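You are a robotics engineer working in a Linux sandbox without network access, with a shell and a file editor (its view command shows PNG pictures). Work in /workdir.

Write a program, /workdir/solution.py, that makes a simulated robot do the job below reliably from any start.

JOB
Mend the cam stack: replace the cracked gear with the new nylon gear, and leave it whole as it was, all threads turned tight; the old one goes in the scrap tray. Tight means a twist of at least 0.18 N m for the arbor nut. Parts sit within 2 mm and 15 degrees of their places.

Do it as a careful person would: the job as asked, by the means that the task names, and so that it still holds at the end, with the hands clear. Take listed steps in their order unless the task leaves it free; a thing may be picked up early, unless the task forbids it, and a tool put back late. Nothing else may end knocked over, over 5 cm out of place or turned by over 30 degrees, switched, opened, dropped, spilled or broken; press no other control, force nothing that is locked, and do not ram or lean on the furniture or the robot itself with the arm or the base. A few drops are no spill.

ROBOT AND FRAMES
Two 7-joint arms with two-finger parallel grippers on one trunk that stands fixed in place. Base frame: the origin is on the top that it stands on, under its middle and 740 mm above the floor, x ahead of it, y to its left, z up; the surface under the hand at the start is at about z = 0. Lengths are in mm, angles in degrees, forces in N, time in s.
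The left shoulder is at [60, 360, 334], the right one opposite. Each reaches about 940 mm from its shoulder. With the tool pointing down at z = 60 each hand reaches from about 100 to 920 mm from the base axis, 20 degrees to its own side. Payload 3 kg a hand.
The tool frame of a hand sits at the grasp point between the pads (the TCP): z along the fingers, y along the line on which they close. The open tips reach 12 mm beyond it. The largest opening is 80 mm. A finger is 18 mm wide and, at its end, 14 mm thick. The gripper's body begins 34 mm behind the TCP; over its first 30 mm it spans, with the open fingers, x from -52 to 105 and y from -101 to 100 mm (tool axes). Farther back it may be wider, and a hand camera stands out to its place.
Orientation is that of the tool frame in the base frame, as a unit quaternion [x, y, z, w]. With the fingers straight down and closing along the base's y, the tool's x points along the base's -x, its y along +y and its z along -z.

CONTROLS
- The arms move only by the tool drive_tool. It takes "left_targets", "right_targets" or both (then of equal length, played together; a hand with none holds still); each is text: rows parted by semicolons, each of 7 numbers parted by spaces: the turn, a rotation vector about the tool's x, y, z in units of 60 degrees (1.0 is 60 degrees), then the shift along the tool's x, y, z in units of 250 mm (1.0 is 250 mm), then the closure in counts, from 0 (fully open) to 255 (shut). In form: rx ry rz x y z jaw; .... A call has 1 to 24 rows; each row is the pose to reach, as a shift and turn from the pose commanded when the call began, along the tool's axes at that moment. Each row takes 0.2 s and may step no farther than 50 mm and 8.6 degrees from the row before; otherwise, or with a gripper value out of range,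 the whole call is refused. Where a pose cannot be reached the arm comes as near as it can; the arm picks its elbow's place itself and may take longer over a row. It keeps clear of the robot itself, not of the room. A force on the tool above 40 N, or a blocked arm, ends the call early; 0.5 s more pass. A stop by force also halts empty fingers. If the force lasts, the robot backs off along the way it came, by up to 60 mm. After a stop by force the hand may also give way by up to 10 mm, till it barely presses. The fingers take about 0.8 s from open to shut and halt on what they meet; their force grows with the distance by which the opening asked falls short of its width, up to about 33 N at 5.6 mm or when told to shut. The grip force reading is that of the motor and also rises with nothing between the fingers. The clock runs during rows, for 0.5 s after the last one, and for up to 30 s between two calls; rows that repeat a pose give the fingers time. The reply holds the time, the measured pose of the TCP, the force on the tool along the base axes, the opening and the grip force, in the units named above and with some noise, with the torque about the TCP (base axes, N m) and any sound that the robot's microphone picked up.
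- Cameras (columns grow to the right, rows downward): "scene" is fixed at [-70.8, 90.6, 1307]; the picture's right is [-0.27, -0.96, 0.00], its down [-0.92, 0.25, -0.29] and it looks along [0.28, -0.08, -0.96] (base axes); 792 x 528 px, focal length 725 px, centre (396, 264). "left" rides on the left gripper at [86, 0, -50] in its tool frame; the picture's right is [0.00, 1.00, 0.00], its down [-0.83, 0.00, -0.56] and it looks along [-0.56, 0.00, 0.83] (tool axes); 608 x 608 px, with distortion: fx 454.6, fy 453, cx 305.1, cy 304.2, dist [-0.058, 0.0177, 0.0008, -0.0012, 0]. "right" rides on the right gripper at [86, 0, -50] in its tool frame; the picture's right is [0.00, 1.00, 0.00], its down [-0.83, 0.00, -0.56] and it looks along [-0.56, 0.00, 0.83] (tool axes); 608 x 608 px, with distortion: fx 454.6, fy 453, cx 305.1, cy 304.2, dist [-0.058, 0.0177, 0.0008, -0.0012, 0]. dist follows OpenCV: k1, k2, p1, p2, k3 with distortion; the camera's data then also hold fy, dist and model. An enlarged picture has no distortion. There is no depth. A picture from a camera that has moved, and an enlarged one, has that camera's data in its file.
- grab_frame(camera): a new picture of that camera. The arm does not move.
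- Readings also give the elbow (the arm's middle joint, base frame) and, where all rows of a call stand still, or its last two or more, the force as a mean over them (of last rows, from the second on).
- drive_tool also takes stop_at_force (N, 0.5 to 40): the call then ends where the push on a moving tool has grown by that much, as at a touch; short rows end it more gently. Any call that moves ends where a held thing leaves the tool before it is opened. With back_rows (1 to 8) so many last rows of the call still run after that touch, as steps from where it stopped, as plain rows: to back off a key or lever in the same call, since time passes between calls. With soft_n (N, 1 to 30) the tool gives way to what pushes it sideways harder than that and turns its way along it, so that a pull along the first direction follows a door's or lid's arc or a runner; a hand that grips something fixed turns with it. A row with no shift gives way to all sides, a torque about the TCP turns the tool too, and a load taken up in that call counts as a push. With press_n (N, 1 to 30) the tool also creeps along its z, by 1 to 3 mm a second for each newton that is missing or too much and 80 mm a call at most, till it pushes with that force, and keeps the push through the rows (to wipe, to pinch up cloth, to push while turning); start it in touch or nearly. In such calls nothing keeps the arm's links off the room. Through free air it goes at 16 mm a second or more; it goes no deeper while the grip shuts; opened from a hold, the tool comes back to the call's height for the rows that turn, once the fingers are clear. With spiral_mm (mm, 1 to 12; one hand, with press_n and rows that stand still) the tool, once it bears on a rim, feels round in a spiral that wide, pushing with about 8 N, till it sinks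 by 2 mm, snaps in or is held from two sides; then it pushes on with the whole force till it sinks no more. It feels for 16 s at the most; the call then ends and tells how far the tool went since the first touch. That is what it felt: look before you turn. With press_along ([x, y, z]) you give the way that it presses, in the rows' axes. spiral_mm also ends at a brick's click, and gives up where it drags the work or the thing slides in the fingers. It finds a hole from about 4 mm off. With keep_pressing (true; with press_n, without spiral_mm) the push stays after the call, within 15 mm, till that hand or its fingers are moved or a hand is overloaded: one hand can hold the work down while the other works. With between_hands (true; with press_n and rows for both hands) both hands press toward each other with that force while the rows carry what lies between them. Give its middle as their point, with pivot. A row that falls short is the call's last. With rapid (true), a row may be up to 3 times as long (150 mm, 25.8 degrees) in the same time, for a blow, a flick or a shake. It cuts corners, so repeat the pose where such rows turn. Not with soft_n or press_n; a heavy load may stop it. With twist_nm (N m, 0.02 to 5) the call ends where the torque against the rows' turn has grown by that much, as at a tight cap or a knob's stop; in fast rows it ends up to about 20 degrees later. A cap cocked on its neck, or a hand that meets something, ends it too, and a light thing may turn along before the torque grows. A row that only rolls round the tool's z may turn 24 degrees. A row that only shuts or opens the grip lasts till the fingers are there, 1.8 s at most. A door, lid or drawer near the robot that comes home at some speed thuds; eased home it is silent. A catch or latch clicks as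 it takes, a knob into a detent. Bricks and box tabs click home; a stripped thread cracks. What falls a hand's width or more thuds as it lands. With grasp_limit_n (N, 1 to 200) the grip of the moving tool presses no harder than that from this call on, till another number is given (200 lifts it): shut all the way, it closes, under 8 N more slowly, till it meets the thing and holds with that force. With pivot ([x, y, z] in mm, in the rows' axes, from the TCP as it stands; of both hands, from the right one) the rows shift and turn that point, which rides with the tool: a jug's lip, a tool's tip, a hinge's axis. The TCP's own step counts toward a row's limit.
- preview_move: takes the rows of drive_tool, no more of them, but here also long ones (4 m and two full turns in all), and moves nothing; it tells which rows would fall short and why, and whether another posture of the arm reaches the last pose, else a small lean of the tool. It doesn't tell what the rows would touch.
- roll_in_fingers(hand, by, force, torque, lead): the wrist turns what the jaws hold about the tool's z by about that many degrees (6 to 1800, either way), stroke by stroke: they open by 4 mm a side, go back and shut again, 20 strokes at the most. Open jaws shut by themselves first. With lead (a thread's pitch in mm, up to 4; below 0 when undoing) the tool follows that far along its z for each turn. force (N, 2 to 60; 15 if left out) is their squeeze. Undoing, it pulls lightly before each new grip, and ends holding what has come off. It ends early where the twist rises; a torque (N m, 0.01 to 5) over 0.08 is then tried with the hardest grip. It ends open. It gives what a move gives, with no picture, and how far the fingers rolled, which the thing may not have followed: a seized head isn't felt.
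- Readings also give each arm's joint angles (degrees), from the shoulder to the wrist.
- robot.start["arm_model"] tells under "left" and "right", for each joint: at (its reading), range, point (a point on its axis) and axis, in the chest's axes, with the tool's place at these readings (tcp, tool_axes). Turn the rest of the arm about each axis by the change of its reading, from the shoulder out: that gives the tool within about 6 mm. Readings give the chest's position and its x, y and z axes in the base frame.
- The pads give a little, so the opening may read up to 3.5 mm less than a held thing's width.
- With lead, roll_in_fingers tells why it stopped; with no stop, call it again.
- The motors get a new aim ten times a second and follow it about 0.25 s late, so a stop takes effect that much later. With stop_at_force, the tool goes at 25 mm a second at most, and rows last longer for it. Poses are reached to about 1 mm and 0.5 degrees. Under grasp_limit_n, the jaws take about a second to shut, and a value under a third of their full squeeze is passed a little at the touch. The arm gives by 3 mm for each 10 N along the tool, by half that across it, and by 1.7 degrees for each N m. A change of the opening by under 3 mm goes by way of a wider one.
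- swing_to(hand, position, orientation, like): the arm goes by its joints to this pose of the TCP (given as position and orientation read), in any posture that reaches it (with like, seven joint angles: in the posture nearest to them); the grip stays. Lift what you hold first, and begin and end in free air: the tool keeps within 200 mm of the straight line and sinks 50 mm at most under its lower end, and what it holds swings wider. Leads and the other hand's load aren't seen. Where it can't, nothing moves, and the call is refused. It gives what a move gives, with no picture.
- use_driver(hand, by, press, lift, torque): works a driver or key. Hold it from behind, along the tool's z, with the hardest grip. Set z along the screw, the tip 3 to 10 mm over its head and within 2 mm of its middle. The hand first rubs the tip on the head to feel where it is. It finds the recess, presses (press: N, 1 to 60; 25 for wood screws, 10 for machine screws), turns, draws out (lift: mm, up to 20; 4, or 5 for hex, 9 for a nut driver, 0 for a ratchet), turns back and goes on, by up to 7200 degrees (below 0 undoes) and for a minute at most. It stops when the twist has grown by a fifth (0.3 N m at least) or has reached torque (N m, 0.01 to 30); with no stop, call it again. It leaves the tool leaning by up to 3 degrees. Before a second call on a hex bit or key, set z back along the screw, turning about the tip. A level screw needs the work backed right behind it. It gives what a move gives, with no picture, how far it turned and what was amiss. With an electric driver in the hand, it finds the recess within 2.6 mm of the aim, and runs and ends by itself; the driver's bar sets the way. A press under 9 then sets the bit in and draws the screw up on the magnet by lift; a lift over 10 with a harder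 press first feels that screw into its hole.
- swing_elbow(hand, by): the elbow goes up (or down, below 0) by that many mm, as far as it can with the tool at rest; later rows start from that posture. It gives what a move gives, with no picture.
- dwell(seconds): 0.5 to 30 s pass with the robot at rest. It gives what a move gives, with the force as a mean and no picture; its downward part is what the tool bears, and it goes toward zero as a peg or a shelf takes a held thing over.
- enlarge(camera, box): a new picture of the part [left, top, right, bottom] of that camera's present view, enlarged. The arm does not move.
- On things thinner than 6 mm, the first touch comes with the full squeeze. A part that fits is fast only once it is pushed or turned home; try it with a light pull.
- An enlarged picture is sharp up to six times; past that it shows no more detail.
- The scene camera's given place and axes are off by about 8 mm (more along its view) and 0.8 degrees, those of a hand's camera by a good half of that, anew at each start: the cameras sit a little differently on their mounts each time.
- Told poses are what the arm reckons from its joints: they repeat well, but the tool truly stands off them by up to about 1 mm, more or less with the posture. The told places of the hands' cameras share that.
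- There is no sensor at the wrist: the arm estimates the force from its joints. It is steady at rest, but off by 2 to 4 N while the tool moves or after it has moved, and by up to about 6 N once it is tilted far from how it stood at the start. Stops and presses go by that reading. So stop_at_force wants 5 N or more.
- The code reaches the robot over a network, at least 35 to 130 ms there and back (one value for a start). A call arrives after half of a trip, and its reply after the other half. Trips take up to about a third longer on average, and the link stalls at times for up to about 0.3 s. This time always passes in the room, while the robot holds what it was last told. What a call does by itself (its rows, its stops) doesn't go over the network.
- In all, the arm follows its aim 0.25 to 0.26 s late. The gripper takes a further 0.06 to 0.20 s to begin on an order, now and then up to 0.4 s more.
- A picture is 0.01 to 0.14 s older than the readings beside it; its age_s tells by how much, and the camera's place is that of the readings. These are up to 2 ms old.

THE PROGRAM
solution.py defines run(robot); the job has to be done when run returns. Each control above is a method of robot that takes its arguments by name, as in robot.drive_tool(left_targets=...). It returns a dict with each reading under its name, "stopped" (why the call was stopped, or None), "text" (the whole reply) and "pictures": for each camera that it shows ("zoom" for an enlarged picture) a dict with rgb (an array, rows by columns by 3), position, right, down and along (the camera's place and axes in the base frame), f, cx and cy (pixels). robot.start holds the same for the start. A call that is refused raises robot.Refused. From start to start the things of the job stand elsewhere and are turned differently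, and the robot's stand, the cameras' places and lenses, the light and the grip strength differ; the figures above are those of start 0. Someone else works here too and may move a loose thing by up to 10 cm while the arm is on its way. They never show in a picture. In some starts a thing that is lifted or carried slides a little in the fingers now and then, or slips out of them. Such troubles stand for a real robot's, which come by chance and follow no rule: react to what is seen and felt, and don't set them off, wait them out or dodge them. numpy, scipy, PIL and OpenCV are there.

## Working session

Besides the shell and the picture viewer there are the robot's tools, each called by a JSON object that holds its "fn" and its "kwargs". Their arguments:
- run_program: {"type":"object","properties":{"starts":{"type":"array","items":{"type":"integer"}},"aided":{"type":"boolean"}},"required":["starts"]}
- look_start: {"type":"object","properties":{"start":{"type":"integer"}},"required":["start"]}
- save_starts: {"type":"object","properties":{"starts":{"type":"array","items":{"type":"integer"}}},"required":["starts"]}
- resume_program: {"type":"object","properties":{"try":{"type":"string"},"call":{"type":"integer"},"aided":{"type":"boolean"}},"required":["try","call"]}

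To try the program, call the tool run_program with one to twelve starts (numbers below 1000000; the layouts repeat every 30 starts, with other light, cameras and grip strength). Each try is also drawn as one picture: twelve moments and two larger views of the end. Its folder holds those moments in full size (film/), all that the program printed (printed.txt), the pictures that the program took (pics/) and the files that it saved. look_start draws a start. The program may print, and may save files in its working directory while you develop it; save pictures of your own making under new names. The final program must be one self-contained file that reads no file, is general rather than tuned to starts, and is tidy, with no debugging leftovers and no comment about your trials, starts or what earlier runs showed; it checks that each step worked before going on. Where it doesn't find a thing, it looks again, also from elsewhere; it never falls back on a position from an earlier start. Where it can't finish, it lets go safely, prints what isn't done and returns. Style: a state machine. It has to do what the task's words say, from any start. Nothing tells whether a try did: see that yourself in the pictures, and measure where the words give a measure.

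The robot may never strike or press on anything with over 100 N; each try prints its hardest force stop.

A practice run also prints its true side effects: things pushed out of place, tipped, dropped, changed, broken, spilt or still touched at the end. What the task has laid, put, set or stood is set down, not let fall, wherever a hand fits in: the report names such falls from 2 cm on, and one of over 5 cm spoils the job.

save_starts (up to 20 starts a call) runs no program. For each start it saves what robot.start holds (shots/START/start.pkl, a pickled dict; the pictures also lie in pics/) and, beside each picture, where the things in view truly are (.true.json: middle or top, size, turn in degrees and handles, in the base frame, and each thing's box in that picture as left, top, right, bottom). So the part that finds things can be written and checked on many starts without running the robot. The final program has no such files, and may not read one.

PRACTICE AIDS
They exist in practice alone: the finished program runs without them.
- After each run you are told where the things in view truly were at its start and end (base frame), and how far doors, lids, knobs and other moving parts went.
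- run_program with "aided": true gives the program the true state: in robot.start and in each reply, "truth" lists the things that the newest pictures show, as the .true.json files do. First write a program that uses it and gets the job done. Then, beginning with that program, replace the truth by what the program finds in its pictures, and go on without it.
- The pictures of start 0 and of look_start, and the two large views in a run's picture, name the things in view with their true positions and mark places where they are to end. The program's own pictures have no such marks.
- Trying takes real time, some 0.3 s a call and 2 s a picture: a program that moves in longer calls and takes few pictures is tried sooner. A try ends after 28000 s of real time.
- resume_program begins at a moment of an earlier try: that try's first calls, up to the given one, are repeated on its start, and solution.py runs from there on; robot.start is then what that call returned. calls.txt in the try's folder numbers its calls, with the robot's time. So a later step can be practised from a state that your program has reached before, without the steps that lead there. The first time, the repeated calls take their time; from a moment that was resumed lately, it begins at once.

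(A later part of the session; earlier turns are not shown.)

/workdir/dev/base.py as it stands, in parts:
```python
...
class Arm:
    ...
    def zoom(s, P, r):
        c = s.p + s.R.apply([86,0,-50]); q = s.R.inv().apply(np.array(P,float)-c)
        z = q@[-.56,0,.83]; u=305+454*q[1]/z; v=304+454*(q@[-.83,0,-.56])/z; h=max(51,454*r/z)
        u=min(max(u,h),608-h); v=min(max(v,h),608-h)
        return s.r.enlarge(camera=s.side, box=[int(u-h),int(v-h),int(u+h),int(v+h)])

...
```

{"fn": "run_program", "kwargs": {"starts": [433,444,506,407,465,471,442,436,477,125,401,480]}}

```text
start 433: the program ran to its end; ended at 1039 s after 437 calls; force stops 0; side effects: none; picture: runs/064_start433/film.png
truly, at the start (base frame, mm): nylon gear middle [220.0, -69.0, 20.0], turned -34.0 degrees; pattern cam middle [320.0, 70.0, 56.0], turned -90.0 degrees; pattern cam middle [320.0, 70.0, 67.0], turned -90.0 degrees; pattern cam middle [320.0, 70.0, 78.0], turned -90.0 degrees; pattern cam middle [320.0, 70.0, 89.0], turned -90.0 degrees; arbor nut middle [320.0, 70.0, 102.0], turned -90.0 degrees; cracked gear middle [320.0, 70.0, 42.0], turned -90.0 degrees; cams scrap top [342.0, -121.0, 15.0], turned -161.0 degrees; scrap tray middle [342.0, -121.0, 20.0], turned -161.0 degrees; cam stack leaflet middle [612.0, 69.0, 133.0], turned -90.0 degrees; cam arbor holder middle [320.0, 70.0, 59.0], turned -90.0 degrees; cam stack job board middle [345.0, 70.0, 6.0], turned -90.0 degrees
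truly, at the end (base frame, mm): nylon gear middle [320.0, 70.0, 42.0], turned -90.0 degrees; pattern cam middle [320.0, 70.0, 56.0], turned -90.0 degrees; pattern cam middle [320.0, 70.0, 67.0], turned -90.0 degrees; pattern cam middle [320.0, 70.0, 78.0], turned -90.0 degrees; pattern cam middle [320.0, 70.0, 89.0], turned -90.0 degrees; arbor nut middle [320.0, 70.0, 102.0], turned -164.0 degrees; cracked gear middle [342.0, -121.0, 24.0], turned -105.0 degrees; cams scrap top [342.0, -121.0, 15.0], turned -161.0 degrees
Done: the stack stands on the nylon gear, its nut is tight, and the cracked gear is in the tray.

start 444: the program ran to its end; ended at 1174 s after 506 calls; force stops 0; side effects: none; picture: runs/064_start444/film.png
truly, at the start (base frame, mm): nylon gear middle [202.0, -82.0, 20.0], turned -153.0 degrees; pattern cam middle [270.0, 120.0, 56.0], turned -90.0 degrees; pattern cam middle [270.0, 120.0, 67.0], turned -90.0 degrees; pattern cam middle [270.0, 120.0, 78.0], turned -90.0 degrees; pattern cam middle [270.0, 120.0, 89.0], turned -90.0 degrees; arbor nut middle [270.0, 120.0, 102.0], turned -90.0 degrees; cracked gear middle [270.0, 120.0, 42.0], turned -90.0 degrees; cams scrap top [345.0, -55.0, 15.0], turned -90.0 degrees; cam stack leaflet middle [565.0, 120.0, 133.0], turned -90.0 degrees; scrap tray middle [345.0, -55.0, 20.0], turned -90.0 degrees
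truly, at the end (base frame, mm): nylon gear middle [271.0, 121.0, 42.0], turned -91.0 degrees; pattern cam middle [270.0, 121.0, 56.0], turned -91.0 degrees; pattern cam middle [270.0, 121.0, 67.0], turned -86.0 degrees; pattern cam middle [271.0, 121.0, 78.0], turned -91.0 degrees; pattern cam middle [270.0, 121.0, 89.0], turned -91.0 degrees; arbor nut middle [270.0, 120.0, 102.0], turned 111.0 degrees; cracked gear middle [345.0, -56.0, 24.0], turned -89.0 degrees; cams scrap top [345.0, -55.0, 15.0], turned -90.0 degrees
Setback: the blue cam slipped out of the fingers
Setback: the red cam slipped out of the fingers
Done: the stack stands on the nylon gear, its nut is tight, and the cracked gear is in the tray.

start 506: the program ran to its end; ended at 1002 s after 426 calls; force stops 0; side effects: none; picture: runs/064_start506/film.png
truly, at the start (base frame, mm): nylon gear middle [231.0, -58.0, 20.0], turned 178.0 degrees; pattern cam middle [320.0, 70.0, 56.0], turned -90.0 degrees; pattern cam middle [320.0, 70.0, 67.0], turned -90.0 degrees; pattern cam middle [320.0, 70.0, 78.0], turned -90.0 degrees; pattern cam middle [320.0, 70.0, 89.0], turned -90.0 degrees; arbor nut middle [320.0, 70.0, 102.0], turned -90.0 degrees; cracked gear middle [320.0, 70.0, 42.0], turned -90.0 degrees; cams scrap top [321.0, -70.0, 15.0], turned 91.0 degrees; cam stack leaflet middle [615.0, 70.0, 133.0], turned -90.0 degrees; cam arbor holder middle [320.0, 70.0, 59.0], turned -90.0 degrees; cam stack job board middle [345.0, 70.0, 6.0], turned -90.0 degrees; scrap tray middle [321.0, -70.0, 20.0], turned 91.0 degrees
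truly, at the end (base frame, mm): nylon gear middle [319.0, 70.0, 42.0], turned -90.0 degrees; pattern cam middle [320.0, 70.0, 56.0], turned -90.0 degrees; pattern cam middle [320.0, 70.0, 67.0], turned -91.0 degrees; pattern cam middle [320.0, 70.0, 78.0], turned -91.0 degrees; pattern cam middle [320.0, 70.0, 89.0], turned -91.0 degrees; arbor nut middle [320.0, 70.0, 102.0], turned -156.0 degrees; cracked gear middle [322.0, -70.0, 24.0], turned -90.0 degrees; cams scrap top [321.0, -70.0, 15.0], turned 90.0 degrees
Done: the stack stands on the nylon gear, its nut is tight, and the cracked gear is in the tray.

start 407: the program ran to its end; ended at 1033 s after 455 calls; force stops 0; side effects: none; picture: runs/064_start407/film.png
truly, at the start (base frame, mm): nylon gear middle [234.0, -84.0, 20.0], turned -64.0 degrees; pattern cam middle [320.0, 70.0, 56.0], turned -90.0 degrees; pattern cam middle [320.0, 70.0, 67.0], turned -90.0 degrees; pattern cam middle [320.0, 70.0, 78.0], turned -90.0 degrees; pattern cam middle [320.0, 70.0, 89.0], turned -90.0 degrees; arbor nut middle [320.0, 70.0, 102.0], turned -90.0 degrees; cracked gear middle [320.0, 70.0, 42.0], turned -90.0 degrees; cams scrap top [395.0, -105.0, 15.0], turned -90.0 degrees; cam stack leaflet middle [617.0, 91.0, 133.0], turned -89.0 degrees
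truly, at the end (base frame, mm): nylon gear middle [319.0, 70.0, 42.0], turned -90.0 degrees; pattern cam middle [319.0, 70.0, 56.0], turned -90.0 degrees; pattern cam middle [320.0, 70.0, 67.0], turned -91.0 degrees; pattern cam middle [319.0, 70.0, 78.0], turned -91.0 degrees; pattern cam middle [319.0, 70.0, 89.0], turned -91.0 degrees; arbor nut middle [320.0, 70.0, 102.0], turned -161.0 degrees; cracked gear middle [395.0, -105.0, 24.0], turned -90.0 degrees; cams scrap top [395.0, -105.0, 15.0], turned -90.0 degrees
Setback: the blue cam slipped out of the fingers
Done: the stack stands on the nylon gear, its nut is tight, and the cracked gear is in the tray.

start 465: the program ran to its end; ended at 1063 s after 447 calls; force stops 0; side effects: none; picture: runs/064_start465/film.png
truly, at the start (base frame, mm): nylon gear middle [164.0, 29.0, 20.0], turned 12.0 degrees; pattern cam middle [270.0, 170.0, 56.0], turned -90.0 degrees; pattern cam middle [270.0, 170.0, 67.0], turned -90.0 degrees; pattern cam middle [270.0, 170.0, 78.0], turned -90.0 degrees; pattern cam middle [270.0, 170.0, 89.0], turned -90.0 degrees; arbor nut middle [270.0, 170.0, 102.0], turned -90.0 degrees; cracked gear middle [270.0, 170.0, 42.0], turned -90.0 degrees; cams scrap top [345.0, -5.0, 15.0], turned -90.0 degrees; cam stack leaflet middle [557.0, 174.0, 133.0], turned -90.0 degrees; scrap tray middle [345.0, -5.0, 20.0], turned -90.0 degrees; cam arbor holder middle [270.0, 170.0, 59.0], turned -90.0 degrees; cam stack job board middle [295.0, 170.0, 6.0], turned -90.0 degrees
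truly, at the end (base frame, mm): nylon gear middle [270.0, 170.0, 42.0], turned -91.0 degrees; pattern cam middle [270.0, 170.0, 56.0], turned -90.0 degrees; pattern cam middle [270.0, 170.0, 67.0], turned -91.0 degrees; pattern cam middle [270.0, 170.0, 78.0], turned -91.0 degrees; pattern cam middle [270.0, 170.0, 89.0], turned -91.0 degrees; arbor nut middle [270.0, 170.0, 102.0], turned 126.0 degrees; cracked gear middle [346.0, -4.0, 24.0], turned -98.0 degrees; cams scrap top [345.0, -5.0, 15.0], turned -90.0 degrees
Done: the stack stands on the nylon gear, its nut is tight, and the cracked gear is in the tray.

start 471: the program ran to its end; ended at 1064 s after 464 calls; force stops 0; side effects: none; picture: runs/064_start471/film.png
truly, at the start (base frame, mm): nylon gear middle [211.0, -128.0, 20.0], turned -38.0 degrees; pattern cam middle [270.0, 120.0, 56.0], turned -90.0 degrees; pattern cam middle [270.0, 120.0, 67.0], turned -90.0 degrees; pattern cam middle [270.0, 120.0, 78.0], turned -90.0 degrees; pattern cam middle [270.0, 120.0, 89.0], turned -90.0 degrees; arbor nut middle [270.0, 120.0, 102.0], turned -90.0 degrees; cracked gear middle [270.0, 120.0, 42.0], turned -90.0 degrees; cams scrap top [345.0, -55.0, 15.0], turned -90.0 degrees; cam stack leaflet middle [565.0, 120.0, 133.0], turned -90.0 degrees; scrap tray middle [345.0, -55.0, 20.0], turned -90.0 degrees; cam arbor holder middle [270.0, 120.0, 59.0], turned -90.0 degrees; cam stack job board middle [295.0, 120.0, 6.0], turned -90.0 degrees
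truly, at the end (base frame, mm): nylon gear middle [269.0, 120.0, 42.0], turned -90.0 degrees; pattern cam middle [269.0, 120.0, 56.0], turned -90.0 degrees; pattern cam middle [269.0, 120.0, 67.0], turned -91.0 degrees; pattern cam middle [269.0, 120.0, 78.0], turned -91.0 degrees; pattern cam middle [269.0, 120.0, 89.0], turned -91.0 degrees; arbor nut middle [269.0, 120.0, 102.0], turned 123.0 degrees; cracked gear middle [347.0, -54.0, 24.0], turned -90.0 degrees; cams scrap top [345.0, -55.0, 15.0], turned -90.0 degrees
Done: the stack stands on the nylon gear, its nut is tight, and the cracked gear is in the tray.

start 442: the program ran to its end; ended at 1177 s after 514 calls; force stops 0; side effects: none; picture: runs/064_start442/film.png
truly, at the start (base frame, mm): nylon gear middle [210.0, -73.0, 20.0], turned 61.0 degrees; pattern cam middle [320.0, 70.0, 56.0], turned -90.0 degrees; pattern cam middle [320.0, 70.0, 67.0], turned -90.0 degrees; pattern cam middle [320.0, 70.0, 78.0], turned -90.0 degrees; pattern cam middle [320.0, 70.0, 89.0], turned -90.0 degrees; arbor nut middle [320.0, 70.0, 102.0], turned -90.0 degrees; cracked gear middle [320.0, 70.0, 42.0], turned -90.0 degrees; cams scrap top [395.0, -105.0, 15.0], turned -90.0 degrees; cam stack leaflet middle [620.0, 58.0, 133.0], turned -89.0 degrees; scrap tray middle [395.0, -105.0, 20.0], turned -90.0 degrees; cam arbor holder middle [320.0, 70.0, 59.0], turned -90.0 degrees; cam stack job board middle [345.0, 70.0, 6.0], turned -90.0 degrees
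truly, at the end (base frame, mm): nylon gear middle [320.0, 70.0, 42.0], turned -90.0 degrees; pattern cam middle [320.0, 70.0, 56.0], turned -90.0 degrees; pattern cam middle [319.0, 70.0, 67.0], turned -91.0 degrees; pattern cam middle [320.0, 70.0, 78.0], turned -91.0 degrees; pattern cam middle [319.0, 70.0, 89.0], turned -91.0 degrees; arbor nut middle [320.0, 70.0, 102.0], turned -164.0 degrees; cracked gear middle [395.0, -105.0, 24.0], turned -90.0 degrees; cams scrap top [395.0, -105.0, 15.0], turned -90.0 degrees
Setback: the arbor nut slipped out of the fingers
Setback: the fingers met something beside the black cam
Setback: the black cam is not where it was
Done: the stack stands on the nylon gear, its nut is tight, and the cracked gear is in the tray.

start 436: the program ran to its end; ended at 989 s after 411 calls; force stops 0; side effects: none; picture: runs/064_start436/film.png
truly, at the start (base frame, mm): nylon gear middle [245.0, -53.0, 20.0], turned -86.0 degrees; pattern cam middle [320.0, 120.0, 56.0], turned -90.0 degrees; pattern cam middle [320.0, 120.0, 67.0], turned -90.0 degrees; pattern cam middle [320.0, 120.0, 78.0], turned -90.0 degrees; pattern cam middle [320.0, 120.0, 89.0], turned -90.0 degrees; arbor nut middle [320.0, 120.0, 102.0], turned -90.0 degrees; cracked gear middle [320.0, 120.0, 42.0], turned -90.0 degrees; cams scrap top [360.0, -46.0, 15.0], turned -34.0 degrees; cam stack leaflet middle [615.0, 120.0, 133.0], turned -90.0 degrees; cam arbor holder middle [320.0, 120.0, 59.0], turned -90.0 degrees; cam stack job board middle [345.0, 120.0, 6.0], turned -90.0 degrees
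truly, at the end (base frame, mm): nylon gear middle [320.0, 120.0, 42.0], turned -90.0 degrees; pattern cam middle [320.0, 120.0, 56.0], turned -90.0 degrees; pattern cam middle [320.0, 120.0, 67.0], turned -91.0 degrees; pattern cam middle [320.0, 120.0, 78.0], turned -92.0 degrees; pattern cam middle [320.0, 120.0, 89.0], turned -92.0 degrees; arbor nut middle [320.0, 120.0, 102.0], turned -173.0 degrees; cracked gear middle [360.0, -46.0, 24.0], turned -90.0 degrees; cams scrap top [360.0, -46.0, 15.0], turned -34.0 degrees
Done: the stack stands on the nylon gear, its nut is tight, and the cracked gear is in the tray.

start 477: the program ran to its end; ended at 1063 s after 435 calls; force stops 0; side effects: none; picture: runs/064_start477/film.png
truly, at the start (base frame, mm): nylon gear middle [159.0, 50.0, 20.0], turned -82.0 degrees; pattern cam middle [270.0, 120.0, 56.0], turned -90.0 degrees; pattern cam middle [270.0, 120.0, 67.0], turned -90.0 degrees; pattern cam middle [270.0, 120.0, 78.0], turned -90.0 degrees; pattern cam middle [270.0, 120.0, 89.0], turned -90.0 degrees; arbor nut middle [270.0, 120.0, 102.0], turned -90.0 degrees; cracked gear middle [270.0, 120.0, 42.0], turned -90.0 degrees; cam stack leaflet middle [565.0, 120.0, 133.0], turned -90.0 degrees
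truly, at the end (base frame, mm): nylon gear middle [269.0, 120.0, 42.0], turned -90.0 degrees; pattern cam middle [270.0, 120.0, 56.0], turned -90.0 degrees; pattern cam middle [270.0, 120.0, 67.0], turned -90.0 degrees; pattern cam middle [270.0, 120.0, 78.0], turned -90.0 degrees; pattern cam middle [270.0, 120.0, 89.0], turned -91.0 degrees; arbor nut middle [270.0, 120.0, 102.0], turned 130.0 degrees; cracked gear middle [205.0, -126.0, 24.0], turned -165.0 degrees; cams scrap top [205.0, -126.0, 15.0], turned -46.0 degrees
Done: the stack stands on the nylon gear, its nut is tight, and the cracked gear is in the tray.

start 125: the program ran to its end; ended at 1060 s after 454 calls; force stops 0; side effects: none; picture: runs/064_start125/film.png
truly, at the start (base frame, mm): nylon gear middle [129.0, -76.0, 16.0], turned -124.0 degrees; pattern cam middle [270.0, 120.0, 56.0], turned -90.0 degrees; pattern cam middle [270.0, 120.0, 67.0], turned -90.0 degrees; pattern cam middle [270.0, 120.0, 78.0], turned -90.0 degrees; pattern cam middle [270.0, 120.0, 89.0], turned -90.0 degrees; arbor nut middle [270.0, 120.0, 102.0], turned -90.0 degrees; cracked gear middle [270.0, 120.0, 42.0], turned -90.0 degrees; cams scrap top [267.0, -70.0, 15.0], turned 136.0 degrees; cam stack leaflet middle [564.0, 200.0, 133.0], turned -89.0 degrees; scrap tray middle [267.0, -70.0, 20.0], turned 136.0 degrees; cam stack job board middle [295.0, 120.0, 6.0], turned -90.0 degrees; cam arbor holder middle [270.0, 120.0, 59.0], turned -90.0 degrees
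truly, at the end (base frame, mm): nylon gear middle [270.0, 120.0, 42.0], turned -91.0 degrees; pattern cam middle [270.0, 120.0, 56.0], turned -91.0 degrees; pattern cam middle [270.0, 120.0, 67.0], turned -91.0 degrees; pattern cam middle [270.0, 120.0, 78.0], turned -91.0 degrees; pattern cam middle [270.0, 120.0, 89.0], turned -91.0 degrees; arbor nut middle [270.0, 120.0, 102.0], turned 126.0 degrees; cracked gear middle [267.0, -69.0, 24.0], turned -90.0 degrees; cams scrap top [267.0, -70.0, 15.0], turned 136.0 degrees
Done: the stack stands on the nylon gear, its nut is tight, and the cracked gear is in the tray.

start 401: the program ran to its end; ended at 1081 s after 474 calls; force stops 0; side effects: none; picture: runs/064_start401/film.png
truly, at the start (base frame, mm): nylon gear middle [237.0, -121.0, 20.0], turned 45.0 degrees; pattern cam middle [320.0, 70.0, 56.0], turned -90.0 degrees; pattern cam middle [320.0, 70.0, 67.0], turned -90.0 degrees; pattern cam middle [320.0, 70.0, 78.0], turned -90.0 degrees; pattern cam middle [320.0, 70.0, 89.0], turned -90.0 degrees; arbor nut middle [320.0, 70.0, 102.0], turned -90.0 degrees; cracked gear middle [320.0, 70.0, 42.0], turned -90.0 degrees; cams scrap top [352.0, -109.0, 15.0], turned -71.0 degrees; cam stack leaflet middle [615.0, 74.0, 133.0], turned -88.0 degrees; scrap tray middle [352.0, -109.0, 20.0], turned -71.0 degrees
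truly, at the end (base frame, mm): nylon gear middle [319.0, 70.0, 42.0], turned -91.0 degrees; pattern cam middle [320.0, 70.0, 56.0], turned -91.0 degrees; pattern cam middle [320.0, 70.0, 67.0], turned -91.0 degrees; pattern cam middle [319.0, 70.0, 78.0], turned -91.0 degrees; pattern cam middle [319.0, 70.0, 89.0], turned -91.0 degrees; arbor nut middle [320.0, 70.0, 102.0], turned -165.0 degrees; cracked gear middle [352.0, -109.0, 24.0], turned -90.0 degrees; cams scrap top [352.0, -109.0, 15.0], turned -71.0 degrees
Setback: the nylon gear is not where it was
Done: the stack stands on the nylon gear, its nut is tight, and the cracked gear is in the tray.

start 480: the program ran to its end; ended at 1099 s after 484 calls; force stops 0; side effects: none; picture: runs/064_start480/film.png
truly, at the start (base frame, mm): nylon gear middle [370.0, 26.0, 20.0], turned 106.0 degrees; pattern cam middle [270.0, 20.0, 56.0], turned -90.0 degrees; pattern cam middle [270.0, 20.0, 67.0], turned -90.0 degrees; pattern cam middle [270.0, 20.0, 78.0], turned -90.0 degrees; pattern cam middle [270.0, 20.0, 89.0], turned -90.0 degrees; arbor nut middle [270.0, 20.0, 102.0], turned -90.0 degrees; cracked gear middle [270.0, 20.0, 42.0], turned -90.0 degrees; cams scrap top [345.0, -155.0, 15.0], turned -90.0 degrees; cam stack leaflet middle [565.0, 20.0, 133.0], turned -90.0 degrees; scrap tray middle [345.0, -155.0, 20.0], turned -90.0 degrees
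truly, at the end (base frame, mm): nylon gear middle [270.0, 20.0, 42.0], turned -90.0 degrees; pattern cam middle [270.0, 20.0, 56.0], turned -90.0 degrees; pattern cam middle [270.0, 20.0, 67.0], turned -90.0 degrees; pattern cam middle [270.0, 20.0, 78.0], turned -91.0 degrees; pattern cam middle [269.0, 20.0, 89.0], turned -91.0 degrees; arbor nut middle [270.0, 20.0, 102.0], turned -174.0 degrees; cracked gear middle [347.0, -155.0, 24.0], turned -90.0 degrees; cams scrap top [345.0, -155.0, 15.0], turned -90.0 degrees
Setback: the arbor nut slipped out of the fingers
Setback: the arbor nut slipped out of the fingers
Done: the stack stands on the nylon gear, its nut is tight, and the cracked gear is in the tray.
```

```bash
cd /workdir && ls runs/064_start433/ runs/064_start433/film | head -40; ls runs/064_start433/pics | grep png | head -12; ls runs/064_start433/pics | grep png | tail -8; tail -5 runs/064_start433/calls.txt | cut -c1-200
```

```text
runs/064_start433/:
calls.txt
film
film.png
pics
printed.txt
solution.py

runs/064_start433/film:
00_0s.png
01_19s.png
02_45s.png
03_126s.png
04_262s.png
05_332s.png
06_395s.png
07_492s.png
08_577s.png
09_677s.png
10_893s.png
11_1039s.png
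000_left.png
000_right.png
000_scene.png
011_zoom.png
013_zoom.png
015_zoom.png
016_zoom.png
018_zoom.png
019_zoom.png
020_zoom.png
023_zoom.png
024_zoom.png
376_zoom.png
382_zoom.png
386_zoom.png
387_zoom.png
396_zoom.png
464_zoom.png
467_zoom.png
468_zoom.png
433 1032.1 s preview_move
434 1034.9 s drive_tool
435 1036.1 s swing_to
436 1036.3 s preview_move
437 1039.2 s drive_tool
```

View /workdir/runs/064_start444/film.png

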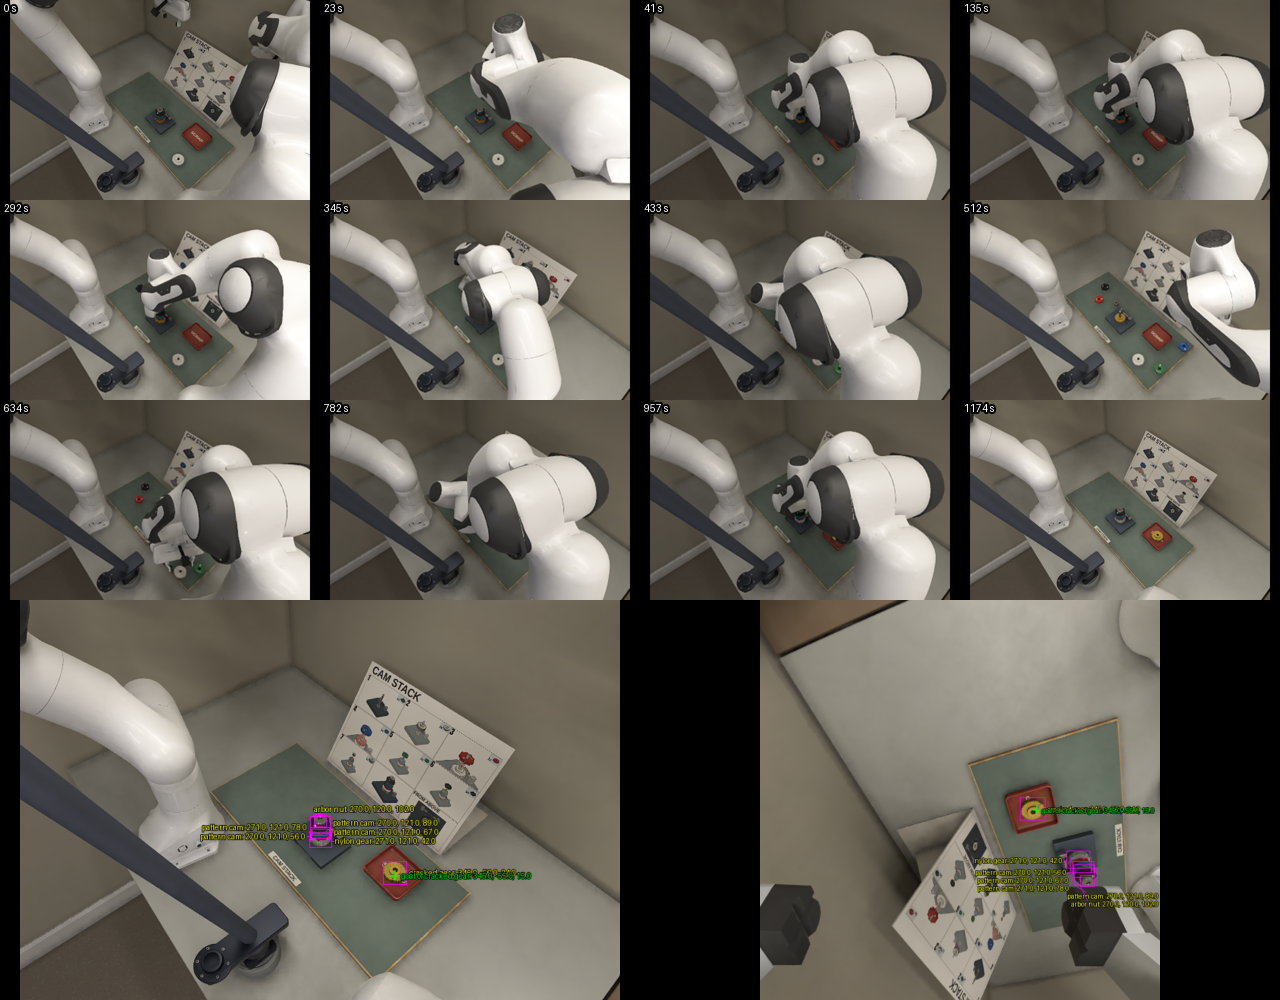

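```bash
cd /workdir && python3 - <<'E'
import glob,cv2,numpy as np
S=[433, 444, 506, 407, 465, 471, 442, 436, 477, 125, 401, 480]
z=sorted(glob.glob('runs/064_start433/pics/*zoom.png'))
ims=[cv2.resize(cv2.imread(p),(200,200)) for p in z[:14]]
for im,p in zip(ims,z): cv2.putText(im,p[-12:-9],(4,16),0,.5,(0,255,255),1)
cv2.imwrite('/tmp/first.png',np.vstack([np.hstack(ims[:7]),np.hstack(ims[7:14])]))
t=[]
for s in S:
    z=sorted(glob.glob(f'runs/064_start{s}/pics/*zoom.png'))
    im=cv2.resize(cv2.imread(z[-3]),(330,330)); cv2.putText(im,str(s),(4,20),0,.7,(0,255,255),2); t.append(im)
cv2.imwrite('/tmp/final.png',np.vstack([np.hstack(t[i:i+4]) for i in (0,4,8)]))
E
```

```text
(no output)
```

View /tmp/first.png

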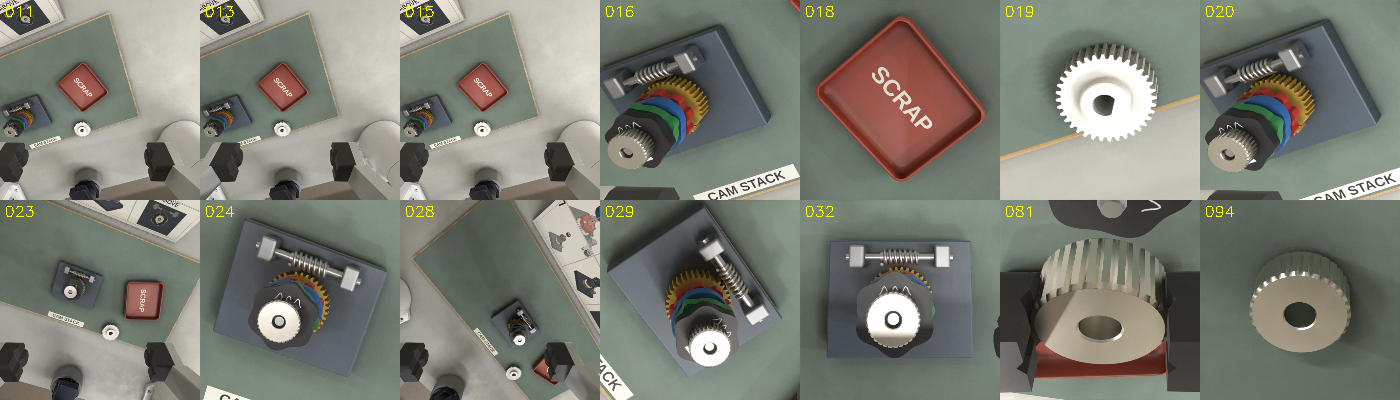

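View /tmp/final.png

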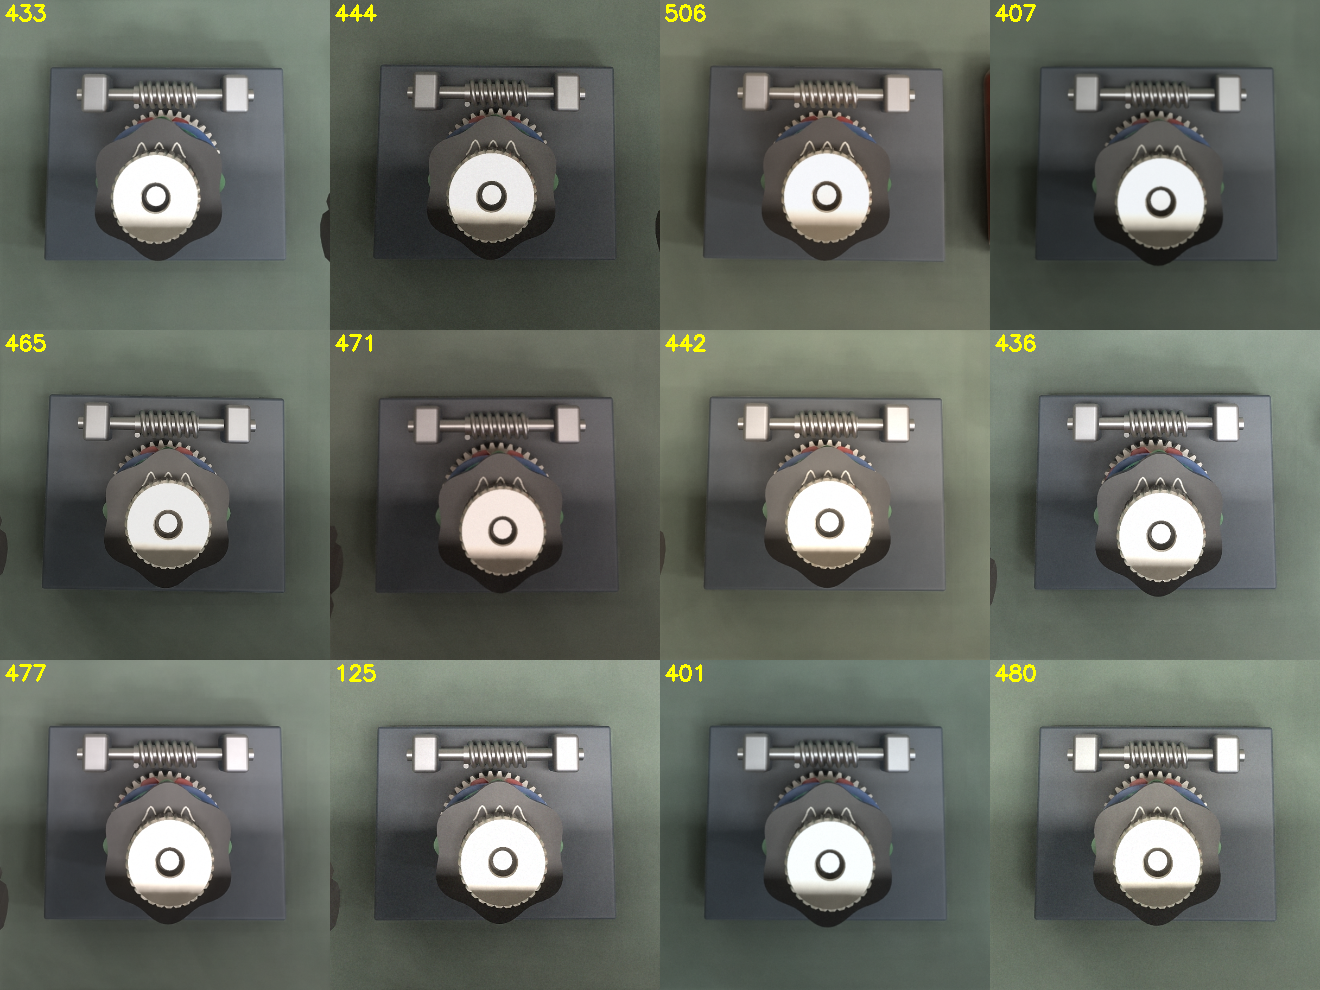

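{"fn": "run_program", "kwargs": {"starts": [71341,52832,90363,18484,33607,64568,27639,85120,49422,76934,12348,58729]}}

```text
start 71341: the program ran to its end; ended at 1421 s after 649 calls; force stops 0; side effects: none; picture: runs/065_start71341/film.png
truly, at the start (base frame, mm): nylon gear middle [273.0, -148.0, 20.0], turned -54.0 degrees; pattern cam middle [320.0, 70.0, 56.0], turned -90.0 degrees; pattern cam middle [320.0, 70.0, 67.0], turned -90.0 degrees; pattern cam middle [320.0, 70.0, 78.0], turned -90.0 degrees; pattern cam middle [320.0, 70.0, 89.0], turned -90.0 degrees; arbor nut middle [320.0, 70.0, 102.0], turned -90.0 degrees; cracked gear middle [320.0, 70.0, 42.0], turned -90.0 degrees; cams scrap top [395.0, -105.0, 15.0], turned -90.0 degrees; cam stack leaflet middle [619.0, 5.0, 133.0], turned -90.0 degrees; scrap tray middle [395.0, -105.0, 20.0], turned -90.0 degrees
truly, at the end (base frame, mm): nylon gear middle [319.0, 69.0, 42.0], turned -91.0 degrees; pattern cam middle [319.0, 69.0, 56.0], turned -91.0 degrees; pattern cam middle [319.0, 69.0, 67.0], turned -91.0 degrees; pattern cam middle [319.0, 69.0, 78.0], turned -91.0 degrees; pattern cam middle [320.0, 69.0, 89.0], turned -91.0 degrees; arbor nut middle [319.0, 69.0, 102.0], turned -99.0 degrees; cracked gear middle [395.0, -105.0, 24.0], turned -90.0 degrees; cams scrap top [395.0, -105.0, 15.0], turned -90.0 degrees
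Setback: the red cam slipped out of the fingers
Setback: the green cam slipped out of the fingers
Setback: the arbor nut slipped out of the fingers
Done: the stack stands on the nylon gear, its nut is tight, and the cracked gear is in the tray.

start 52832: the program ran to its end; ended at 1027 s after 438 calls; force stops 0; side effects: none; picture: runs/065_start52832/film.png
truly, at the start (base frame, mm): nylon gear middle [202.0, -228.0, 20.0], turned 45.0 degrees; pattern cam middle [320.0, -30.0, 56.0], turned -90.0 degrees; pattern cam middle [320.0, -30.0, 67.0], turned -90.0 degrees; pattern cam middle [320.0, -30.0, 78.0], turned -90.0 degrees; pattern cam middle [320.0, -30.0, 89.0], turned -90.0 degrees; arbor nut middle [320.0, -30.0, 102.0], turned -90.0 degrees; cracked gear middle [320.0, -30.0, 42.0], turned -90.0 degrees; cams scrap top [395.0, -205.0, 15.0], turned -90.0 degrees; cam stack leaflet middle [615.0, -30.0, 133.0], turned -90.0 degrees; scrap tray middle [395.0, -205.0, 20.0], turned -90.0 degrees
truly, at the end (base frame, mm): nylon gear middle [320.0, -30.0, 42.0], turned -90.0 degrees; pattern cam middle [320.0, -30.0, 56.0], turned -90.0 degrees; pattern cam middle [320.0, -30.0, 67.0], turned -90.0 degrees; pattern cam middle [320.0, -30.0, 78.0], turned -90.0 degrees; pattern cam middle [320.0, -30.0, 89.0], turned -90.0 degrees; arbor nut middle [320.0, -30.0, 102.0], turned -162.0 degrees; cracked gear middle [396.0, -205.0, 24.0], turned -90.0 degrees; cams scrap top [395.0, -205.0, 15.0], turned -90.0 degrees
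Done: the stack stands on the nylon gear, its nut is tight, and the cracked gear is in the tray.

start 90363: the program ran to its end; ended at 1059 s after 453 calls; force stops 0; side effects: none; picture: runs/065_start90363/film.png
truly, at the start (base frame, mm): pattern cam middle [270.0, 20.0, 56.0], turned -90.0 degrees; pattern cam middle [270.0, 20.0, 67.0], turned -90.0 degrees; pattern cam middle [270.0, 20.0, 78.0], turned -90.0 degrees; pattern cam middle [270.0, 20.0, 89.0], turned -90.0 degrees; arbor nut middle [270.0, 20.0, 102.0], turned -90.0 degrees; cracked gear middle [270.0, 20.0, 42.0], turned -90.0 degrees; cams scrap top [345.0, -155.0, 15.0], turned -90.0 degrees; cam stack leaflet middle [565.0, 20.0, 133.0], turned -90.0 degrees; scrap tray middle [345.0, -155.0, 20.0], turned -90.0 degrees
truly, at the end (base frame, mm): nylon gear middle [269.0, 19.0, 42.0], turned -90.0 degrees; pattern cam middle [269.0, 20.0, 56.0], turned -91.0 degrees; pattern cam middle [269.0, 19.0, 67.0], turned -89.0 degrees; pattern cam middle [269.0, 19.0, 78.0], turned -90.0 degrees; pattern cam middle [269.0, 19.0, 89.0], turned -90.0 degrees; arbor nut middle [269.0, 19.0, 102.0], turned 119.0 degrees; cracked gear middle [345.0, -155.0, 24.0], turned -89.0 degrees; cams scrap top [345.0, -155.0, 15.0], turned -90.0 degrees
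Done: the stack stands on the nylon gear, its nut is tight, and the cracked gear is in the tray.

start 18484: the program ran to its end; ended at 1080 s after 466 calls; force stops 0; side effects: none; picture: runs/065_start18484/film.png
truly, at the start (base frame, mm): nylon gear middle [170.0, -106.0, 20.0], turned -145.0 degrees; pattern cam middle [270.0, 120.0, 56.0], turned -90.0 degrees; pattern cam middle [270.0, 120.0, 67.0], turned -90.0 degrees; pattern cam middle [270.0, 120.0, 78.0], turned -90.0 degrees; pattern cam middle [270.0, 120.0, 89.0], turned -90.0 degrees; arbor nut middle [270.0, 120.0, 102.0], turned -90.0 degrees; cracked gear middle [270.0, 120.0, 42.0], turned -90.0 degrees; cams scrap top [345.0, -55.0, 15.0], turned -90.0 degrees; cam stack leaflet middle [565.0, 120.0, 133.0], turned -90.0 degrees; scrap tray middle [345.0, -55.0, 20.0], turned -90.0 degrees; cam arbor holder middle [270.0, 120.0, 59.0], turned -90.0 degrees; cam stack job board middle [295.0, 120.0, 6.0], turned -90.0 degrees
truly, at the end (base frame, mm): nylon gear middle [270.0, 120.0, 42.0], turned -90.0 degrees; pattern cam middle [270.0, 119.0, 56.0], turned -90.0 degrees; pattern cam middle [270.0, 119.0, 67.0], turned -90.0 degrees; pattern cam middle [270.0, 119.0, 78.0], turned -90.0 degrees; pattern cam middle [270.0, 119.0, 89.0], turned -90.0 degrees; arbor nut middle [270.0, 120.0, 102.0], turned 115.0 degrees; cracked gear middle [346.0, -55.0, 24.0], turned -90.0 degrees; cams scrap top [345.0, -55.0, 15.0], turned -90.0 degrees
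Setback: the nylon gear is not where it was
Done: the stack stands on the nylon gear, its nut is tight, and the cracked gear is in the tray.

start 33607: the program ran to its end; ended at 1032 s after 435 calls; force stops 0; side effects: none; picture: runs/065_start33607/film.png
truly, at the start (base frame, mm): nylon gear middle [196.0, -30.0, 20.0], turned 21.0 degrees; pattern cam middle [320.0, 70.0, 56.0], turned -90.0 degrees; pattern cam middle [320.0, 70.0, 67.0], turned -90.0 degrees; pattern cam middle [320.0, 70.0, 78.0], turned -90.0 degrees; pattern cam middle [320.0, 70.0, 89.0], turned -90.0 degrees; arbor nut middle [320.0, 70.0, 102.0], turned -90.0 degrees; cracked gear middle [320.0, 70.0, 42.0], turned -90.0 degrees; cams scrap top [356.0, -105.0, 15.0], turned -56.0 degrees; cam stack leaflet middle [617.0, 63.0, 133.0], turned -90.0 degrees; cam arbor holder middle [320.0, 70.0, 59.0], turned -90.0 degrees; cam stack job board middle [345.0, 70.0, 6.0], turned -90.0 degrees; scrap tray middle [356.0, -105.0, 20.0], turned -56.0 degrees
truly, at the end (base frame, mm): nylon gear middle [321.0, 70.0, 42.0], turned -90.0 degrees; pattern cam middle [321.0, 70.0, 56.0], turned -90.0 degrees; pattern cam middle [321.0, 70.0, 67.0], turned -90.0 degrees; pattern cam middle [321.0, 70.0, 78.0], turned -91.0 degrees; pattern cam middle [321.0, 70.0, 89.0], turned -91.0 degrees; arbor nut middle [321.0, 70.0, 102.0], turned -148.0 degrees; cracked gear middle [358.0, -106.0, 24.0], turned -90.0 degrees; cams scrap top [356.0, -105.0, 15.0], turned -56.0 degrees
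Done: the stack stands on the nylon gear, its nut is tight, and the cracked gear is in the tray.

start 64568: the program ran to its end; ended at 1003 s after 423 calls; force stops 0; side effects: none; picture: runs/065_start64568/film.png
truly, at the start (base frame, mm): nylon gear middle [149.0, -39.0, 20.0], turned 48.0 degrees; pattern cam middle [270.0, 120.0, 56.0], turned -90.0 degrees; pattern cam middle [270.0, 120.0, 67.0], turned -90.0 degrees; pattern cam middle [270.0, 120.0, 78.0], turned -90.0 degrees; pattern cam middle [270.0, 120.0, 89.0], turned -90.0 degrees; arbor nut middle [270.0, 120.0, 102.0], turned -90.0 degrees; cracked gear middle [270.0, 120.0, 42.0], turned -90.0 degrees; cams scrap top [277.0, -74.0, 15.0], turned -33.0 degrees; cam stack leaflet middle [570.0, 140.0, 133.0], turned -89.0 degrees; scrap tray middle [277.0, -74.0, 20.0], turned -33.0 degrees; cam stack job board middle [295.0, 120.0, 6.0], turned -90.0 degrees; cam arbor holder middle [270.0, 120.0, 59.0], turned -90.0 degrees
truly, at the end (base frame, mm): nylon gear middle [270.0, 120.0, 42.0], turned -91.0 degrees; pattern cam middle [270.0, 120.0, 56.0], turned -91.0 degrees; pattern cam middle [270.0, 120.0, 67.0], turned -91.0 degrees; pattern cam middle [270.0, 120.0, 78.0], turned -91.0 degrees; pattern cam middle [270.0, 120.0, 89.0], turned -91.0 degrees; arbor nut middle [270.0, 120.0, 102.0], turned 80.0 degrees; cracked gear middle [278.0, -74.0, 24.0], turned -90.0 degrees; cams scrap top [277.0, -74.0, 15.0], turned -33.0 degrees
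Done: the stack stands on the nylon gear, its nut is tight, and the cracked gear is in the tray.

start 27639: the program ran to its end; ended at 1061 s after 473 calls; force stops 0; side effects: none; picture: runs/065_start27639/film.png
truly, at the start (base frame, mm): nylon gear middle [146.0, -244.0, 20.0], turned 84.0 degrees; pattern cam middle [270.0, -30.0, 56.0], turned -90.0 degrees; pattern cam middle [270.0, -30.0, 67.0], turned -90.0 degrees; pattern cam middle [270.0, -30.0, 78.0], turned -90.0 degrees; pattern cam middle [270.0, -30.0, 89.0], turned -90.0 degrees; arbor nut middle [270.0, -30.0, 102.0], turned -90.0 degrees; cracked gear middle [270.0, -30.0, 42.0], turned -90.0 degrees; cams scrap top [299.0, -208.0, 15.0], turned -125.0 degrees; cam stack leaflet middle [565.0, -30.0, 133.0], turned -90.0 degrees; scrap tray middle [299.0, -208.0, 20.0], turned -125.0 degrees; cam stack job board middle [295.0, -30.0, 6.0], turned -90.0 degrees; cam arbor holder middle [270.0, -30.0, 59.0], turned -90.0 degrees
truly, at the end (base frame, mm): nylon gear middle [270.0, -30.0, 42.0], turned -90.0 degrees; pattern cam middle [269.0, -30.0, 56.0], turned -91.0 degrees; pattern cam middle [270.0, -30.0, 67.0], turned -91.0 degrees; pattern cam middle [269.0, -30.0, 78.0], turned -91.0 degrees; pattern cam middle [269.0, -30.0, 89.0], turned -91.0 degrees; arbor nut middle [270.0, -30.0, 102.0], turned -157.0 degrees; cracked gear middle [299.0, -208.0, 24.0], turned -135.0 degrees; cams scrap top [299.0, -208.0, 15.0], turned -125.0 degrees
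Done: the stack stands on the nylon gear, its nut is tight, and the cracked gear is in the tray.

start 85120: the program ran to its end; ended at 1140 s after 505 calls; force stops 0; side effects: none; picture: runs/065_start85120/film.png
truly, at the start (base frame, mm): nylon gear middle [291.0, -69.0, 20.0], turned -132.0 degrees; pattern cam middle [320.0, 120.0, 56.0], turned -90.0 degrees; pattern cam middle [320.0, 120.0, 67.0], turned -90.0 degrees; pattern cam middle [320.0, 120.0, 78.0], turned -90.0 degrees; pattern cam middle [320.0, 120.0, 89.0], turned -90.0 degrees; arbor nut middle [320.0, 120.0, 102.0], turned -90.0 degrees; cracked gear middle [320.0, 120.0, 42.0], turned -90.0 degrees; cams scrap top [395.0, -55.0, 15.0], turned -90.0 degrees; cam stack leaflet middle [611.0, 141.0, 133.0], turned -90.0 degrees; scrap tray middle [395.0, -55.0, 20.0], turned -90.0 degrees; cam arbor holder middle [320.0, 120.0, 59.0], turned -90.0 degrees; cam stack job board middle [345.0, 120.0, 6.0], turned -90.0 degrees
truly, at the end (base frame, mm): nylon gear middle [320.0, 120.0, 42.0], turned -90.0 degrees; pattern cam middle [320.0, 120.0, 56.0], turned -90.0 degrees; pattern cam middle [320.0, 120.0, 67.0], turned -90.0 degrees; pattern cam middle [320.0, 120.0, 78.0], turned -91.0 degrees; pattern cam middle [320.0, 120.0, 89.0], turned -91.0 degrees; arbor nut middle [320.0, 120.0, 102.0], turned -150.0 degrees; cracked gear middle [396.0, -55.0, 24.0], turned -90.0 degrees; cams scrap top [395.0, -55.0, 15.0], turned -90.0 degrees
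Setback: the red cam slipped out of the fingers
Setback: the green cam slipped out of the fingers
Done: the stack stands on the nylon gear, its nut is tight, and the cracked gear is in the tray.

start 49422: the program ran to its end; ended at 1059 s after 467 calls; force stops 0; side effects: none; picture: runs/065_start49422/film.png
truly, at the start (base frame, mm): nylon gear middle [151.0, -103.0, 20.0], turned 91.0 degrees; pattern cam middle [270.0, 70.0, 56.0], turned -90.0 degrees; pattern cam middle [270.0, 70.0, 67.0], turned -90.0 degrees; pattern cam middle [270.0, 70.0, 78.0], turned -90.0 degrees; pattern cam middle [270.0, 70.0, 89.0], turned -90.0 degrees; arbor nut middle [270.0, 70.0, 102.0], turned -90.0 degrees; cracked gear middle [270.0, 70.0, 42.0], turned -90.0 degrees; cams scrap top [345.0, -105.0, 15.0], turned -90.0 degrees; cam stack leaflet middle [565.0, 78.0, 133.0], turned -91.0 degrees; scrap tray middle [345.0, -105.0, 20.0], turned -90.0 degrees
truly, at the end (base frame, mm): nylon gear middle [270.0, 70.0, 42.0], turned -90.0 degrees; pattern cam middle [270.0, 70.0, 56.0], turned -91.0 degrees; pattern cam middle [270.0, 70.0, 67.0], turned -91.0 degrees; pattern cam middle [270.0, 70.0, 78.0], turned -91.0 degrees; pattern cam middle [269.0, 70.0, 89.0], turned -92.0 degrees; arbor nut middle [270.0, 70.0, 102.0], turned -50.0 degrees; cracked gear middle [346.0, -104.0, 24.0], turned -90.0 degrees; cams scrap top [345.0, -105.0, 15.0], turned -90.0 degrees
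Setback: the blue cam slipped out of the fingers
Done: the stack stands on the nylon gear, its nut is tight, and the cracked gear is in the tray.

start 76934: the program ran to its end; ended at 1026 s after 429 calls; force stops 0; side effects: none; picture: runs/065_start76934/film.png
truly, at the start (base frame, mm): nylon gear middle [190.0, -44.0, 19.0], turned 117.0 degrees; pattern cam middle [320.0, 70.0, 56.0], turned -90.0 degrees; pattern cam middle [320.0, 70.0, 67.0], turned -90.0 degrees; pattern cam middle [320.0, 70.0, 78.0], turned -90.0 degrees; pattern cam middle [320.0, 70.0, 89.0], turned -90.0 degrees; arbor nut middle [320.0, 70.0, 102.0], turned -90.0 degrees; cracked gear middle [320.0, 70.0, 42.0], turned -90.0 degrees; cams scrap top [395.0, -105.0, 15.0], turned -90.0 degrees; cam stack leaflet middle [615.0, 70.0, 133.0], turned -90.0 degrees; cam arbor holder middle [320.0, 70.0, 59.0], turned -90.0 degrees; cam stack job board middle [345.0, 70.0, 6.0], turned -90.0 degrees; scrap tray middle [395.0, -105.0, 20.0], turned -90.0 degrees
truly, at the end (base frame, mm): nylon gear middle [320.0, 69.0, 42.0], turned -91.0 degrees; pattern cam middle [320.0, 70.0, 56.0], turned -91.0 degrees; pattern cam middle [320.0, 70.0, 67.0], turned -90.0 degrees; pattern cam middle [320.0, 70.0, 78.0], turned -91.0 degrees; pattern cam middle [320.0, 70.0, 89.0], turned -91.0 degrees; arbor nut middle [320.0, 70.0, 102.0], turned -167.0 degrees; cracked gear middle [395.0, -105.0, 24.0], turned -90.0 degrees; cams scrap top [395.0, -105.0, 15.0], turned -90.0 degrees
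Setback: the arbor nut slipped out of the fingers
Done: the stack stands on the nylon gear, its nut is tight, and the cracked gear is in the tray.

start 12348: the program ran to its end; ended at 1071 s after 457 calls; force stops 0; side effects: none; picture: runs/065_start12348/film.png
truly, at the start (base frame, mm): nylon gear middle [226.0, -88.0, 20.0], turned 60.0 degrees; pattern cam middle [270.0, 120.0, 56.0], turned -90.0 degrees; pattern cam middle [270.0, 120.0, 67.0], turned -90.0 degrees; pattern cam middle [270.0, 120.0, 78.0], turned -90.0 degrees; pattern cam middle [270.0, 120.0, 89.0], turned -90.0 degrees; arbor nut middle [270.0, 120.0, 102.0], turned -90.0 degrees; cracked gear middle [270.0, 120.0, 42.0], turned -90.0 degrees; cams scrap top [345.0, -55.0, 15.0], turned -90.0 degrees; cam stack leaflet middle [567.0, 132.0, 133.0], turned -91.0 degrees; scrap tray middle [345.0, -55.0, 20.0], turned -90.0 degrees; cam arbor holder middle [270.0, 120.0, 59.0], turned -90.0 degrees; cam stack job board middle [295.0, 120.0, 6.0], turned -90.0 degrees
truly, at the end (base frame, mm): nylon gear middle [270.0, 120.0, 42.0], turned -91.0 degrees; pattern cam middle [270.0, 120.0, 56.0], turned -90.0 degrees; pattern cam middle [270.0, 120.0, 67.0], turned -90.0 degrees; pattern cam middle [270.0, 120.0, 78.0], turned -91.0 degrees; pattern cam middle [270.0, 120.0, 89.0], turned -91.0 degrees; arbor nut middle [270.0, 120.0, 102.0], turned 113.0 degrees; cracked gear middle [345.0, -55.0, 24.0], turned -90.0 degrees; cams scrap top [345.0, -55.0, 15.0], turned -90.0 degrees
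Done: the stack stands on the nylon gear, its nut is tight, and the cracked gear is in the tray.

start 58729: the program ran to its end; ended at 1008 s after 419 calls; force stops 0; side effects: none; picture: runs/065_start58729/film.png
truly, at the start (base frame, mm): pattern cam middle [320.0, 170.0, 56.0], turned -90.0 degrees; pattern cam middle [320.0, 170.0, 67.0], turned -90.0 degrees; pattern cam middle [320.0, 170.0, 78.0], turned -90.0 degrees; pattern cam middle [320.0, 170.0, 89.0], turned -90.0 degrees; arbor nut middle [320.0, 170.0, 102.0], turned -90.0 degrees; cracked gear middle [320.0, 170.0, 42.0], turned -90.0 degrees; cams scrap top [376.0, 15.0, 15.0], turned 71.0 degrees; cam stack leaflet middle [615.0, 105.0, 133.0], turned -92.0 degrees; scrap tray middle [376.0, 15.0, 20.0], turned 71.0 degrees
truly, at the end (base frame, mm): nylon gear middle [320.0, 170.0, 42.0], turned -90.0 degrees; pattern cam middle [319.0, 170.0, 56.0], turned -90.0 degrees; pattern cam middle [319.0, 170.0, 67.0], turned -90.0 degrees; pattern cam middle [320.0, 170.0, 78.0], turned -90.0 degrees; pattern cam middle [319.0, 170.0, 89.0], turned -90.0 degrees; arbor nut middle [320.0, 170.0, 102.0], turned -143.0 degrees; cracked gear middle [376.0, 15.0, 24.0], turned -90.0 degrees; cams scrap top [376.0, 15.0, 15.0], turned 71.0 degrees
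Done: the stack stands on the nylon gear, its nut is tight, and the cracked gear is in the tray.
```

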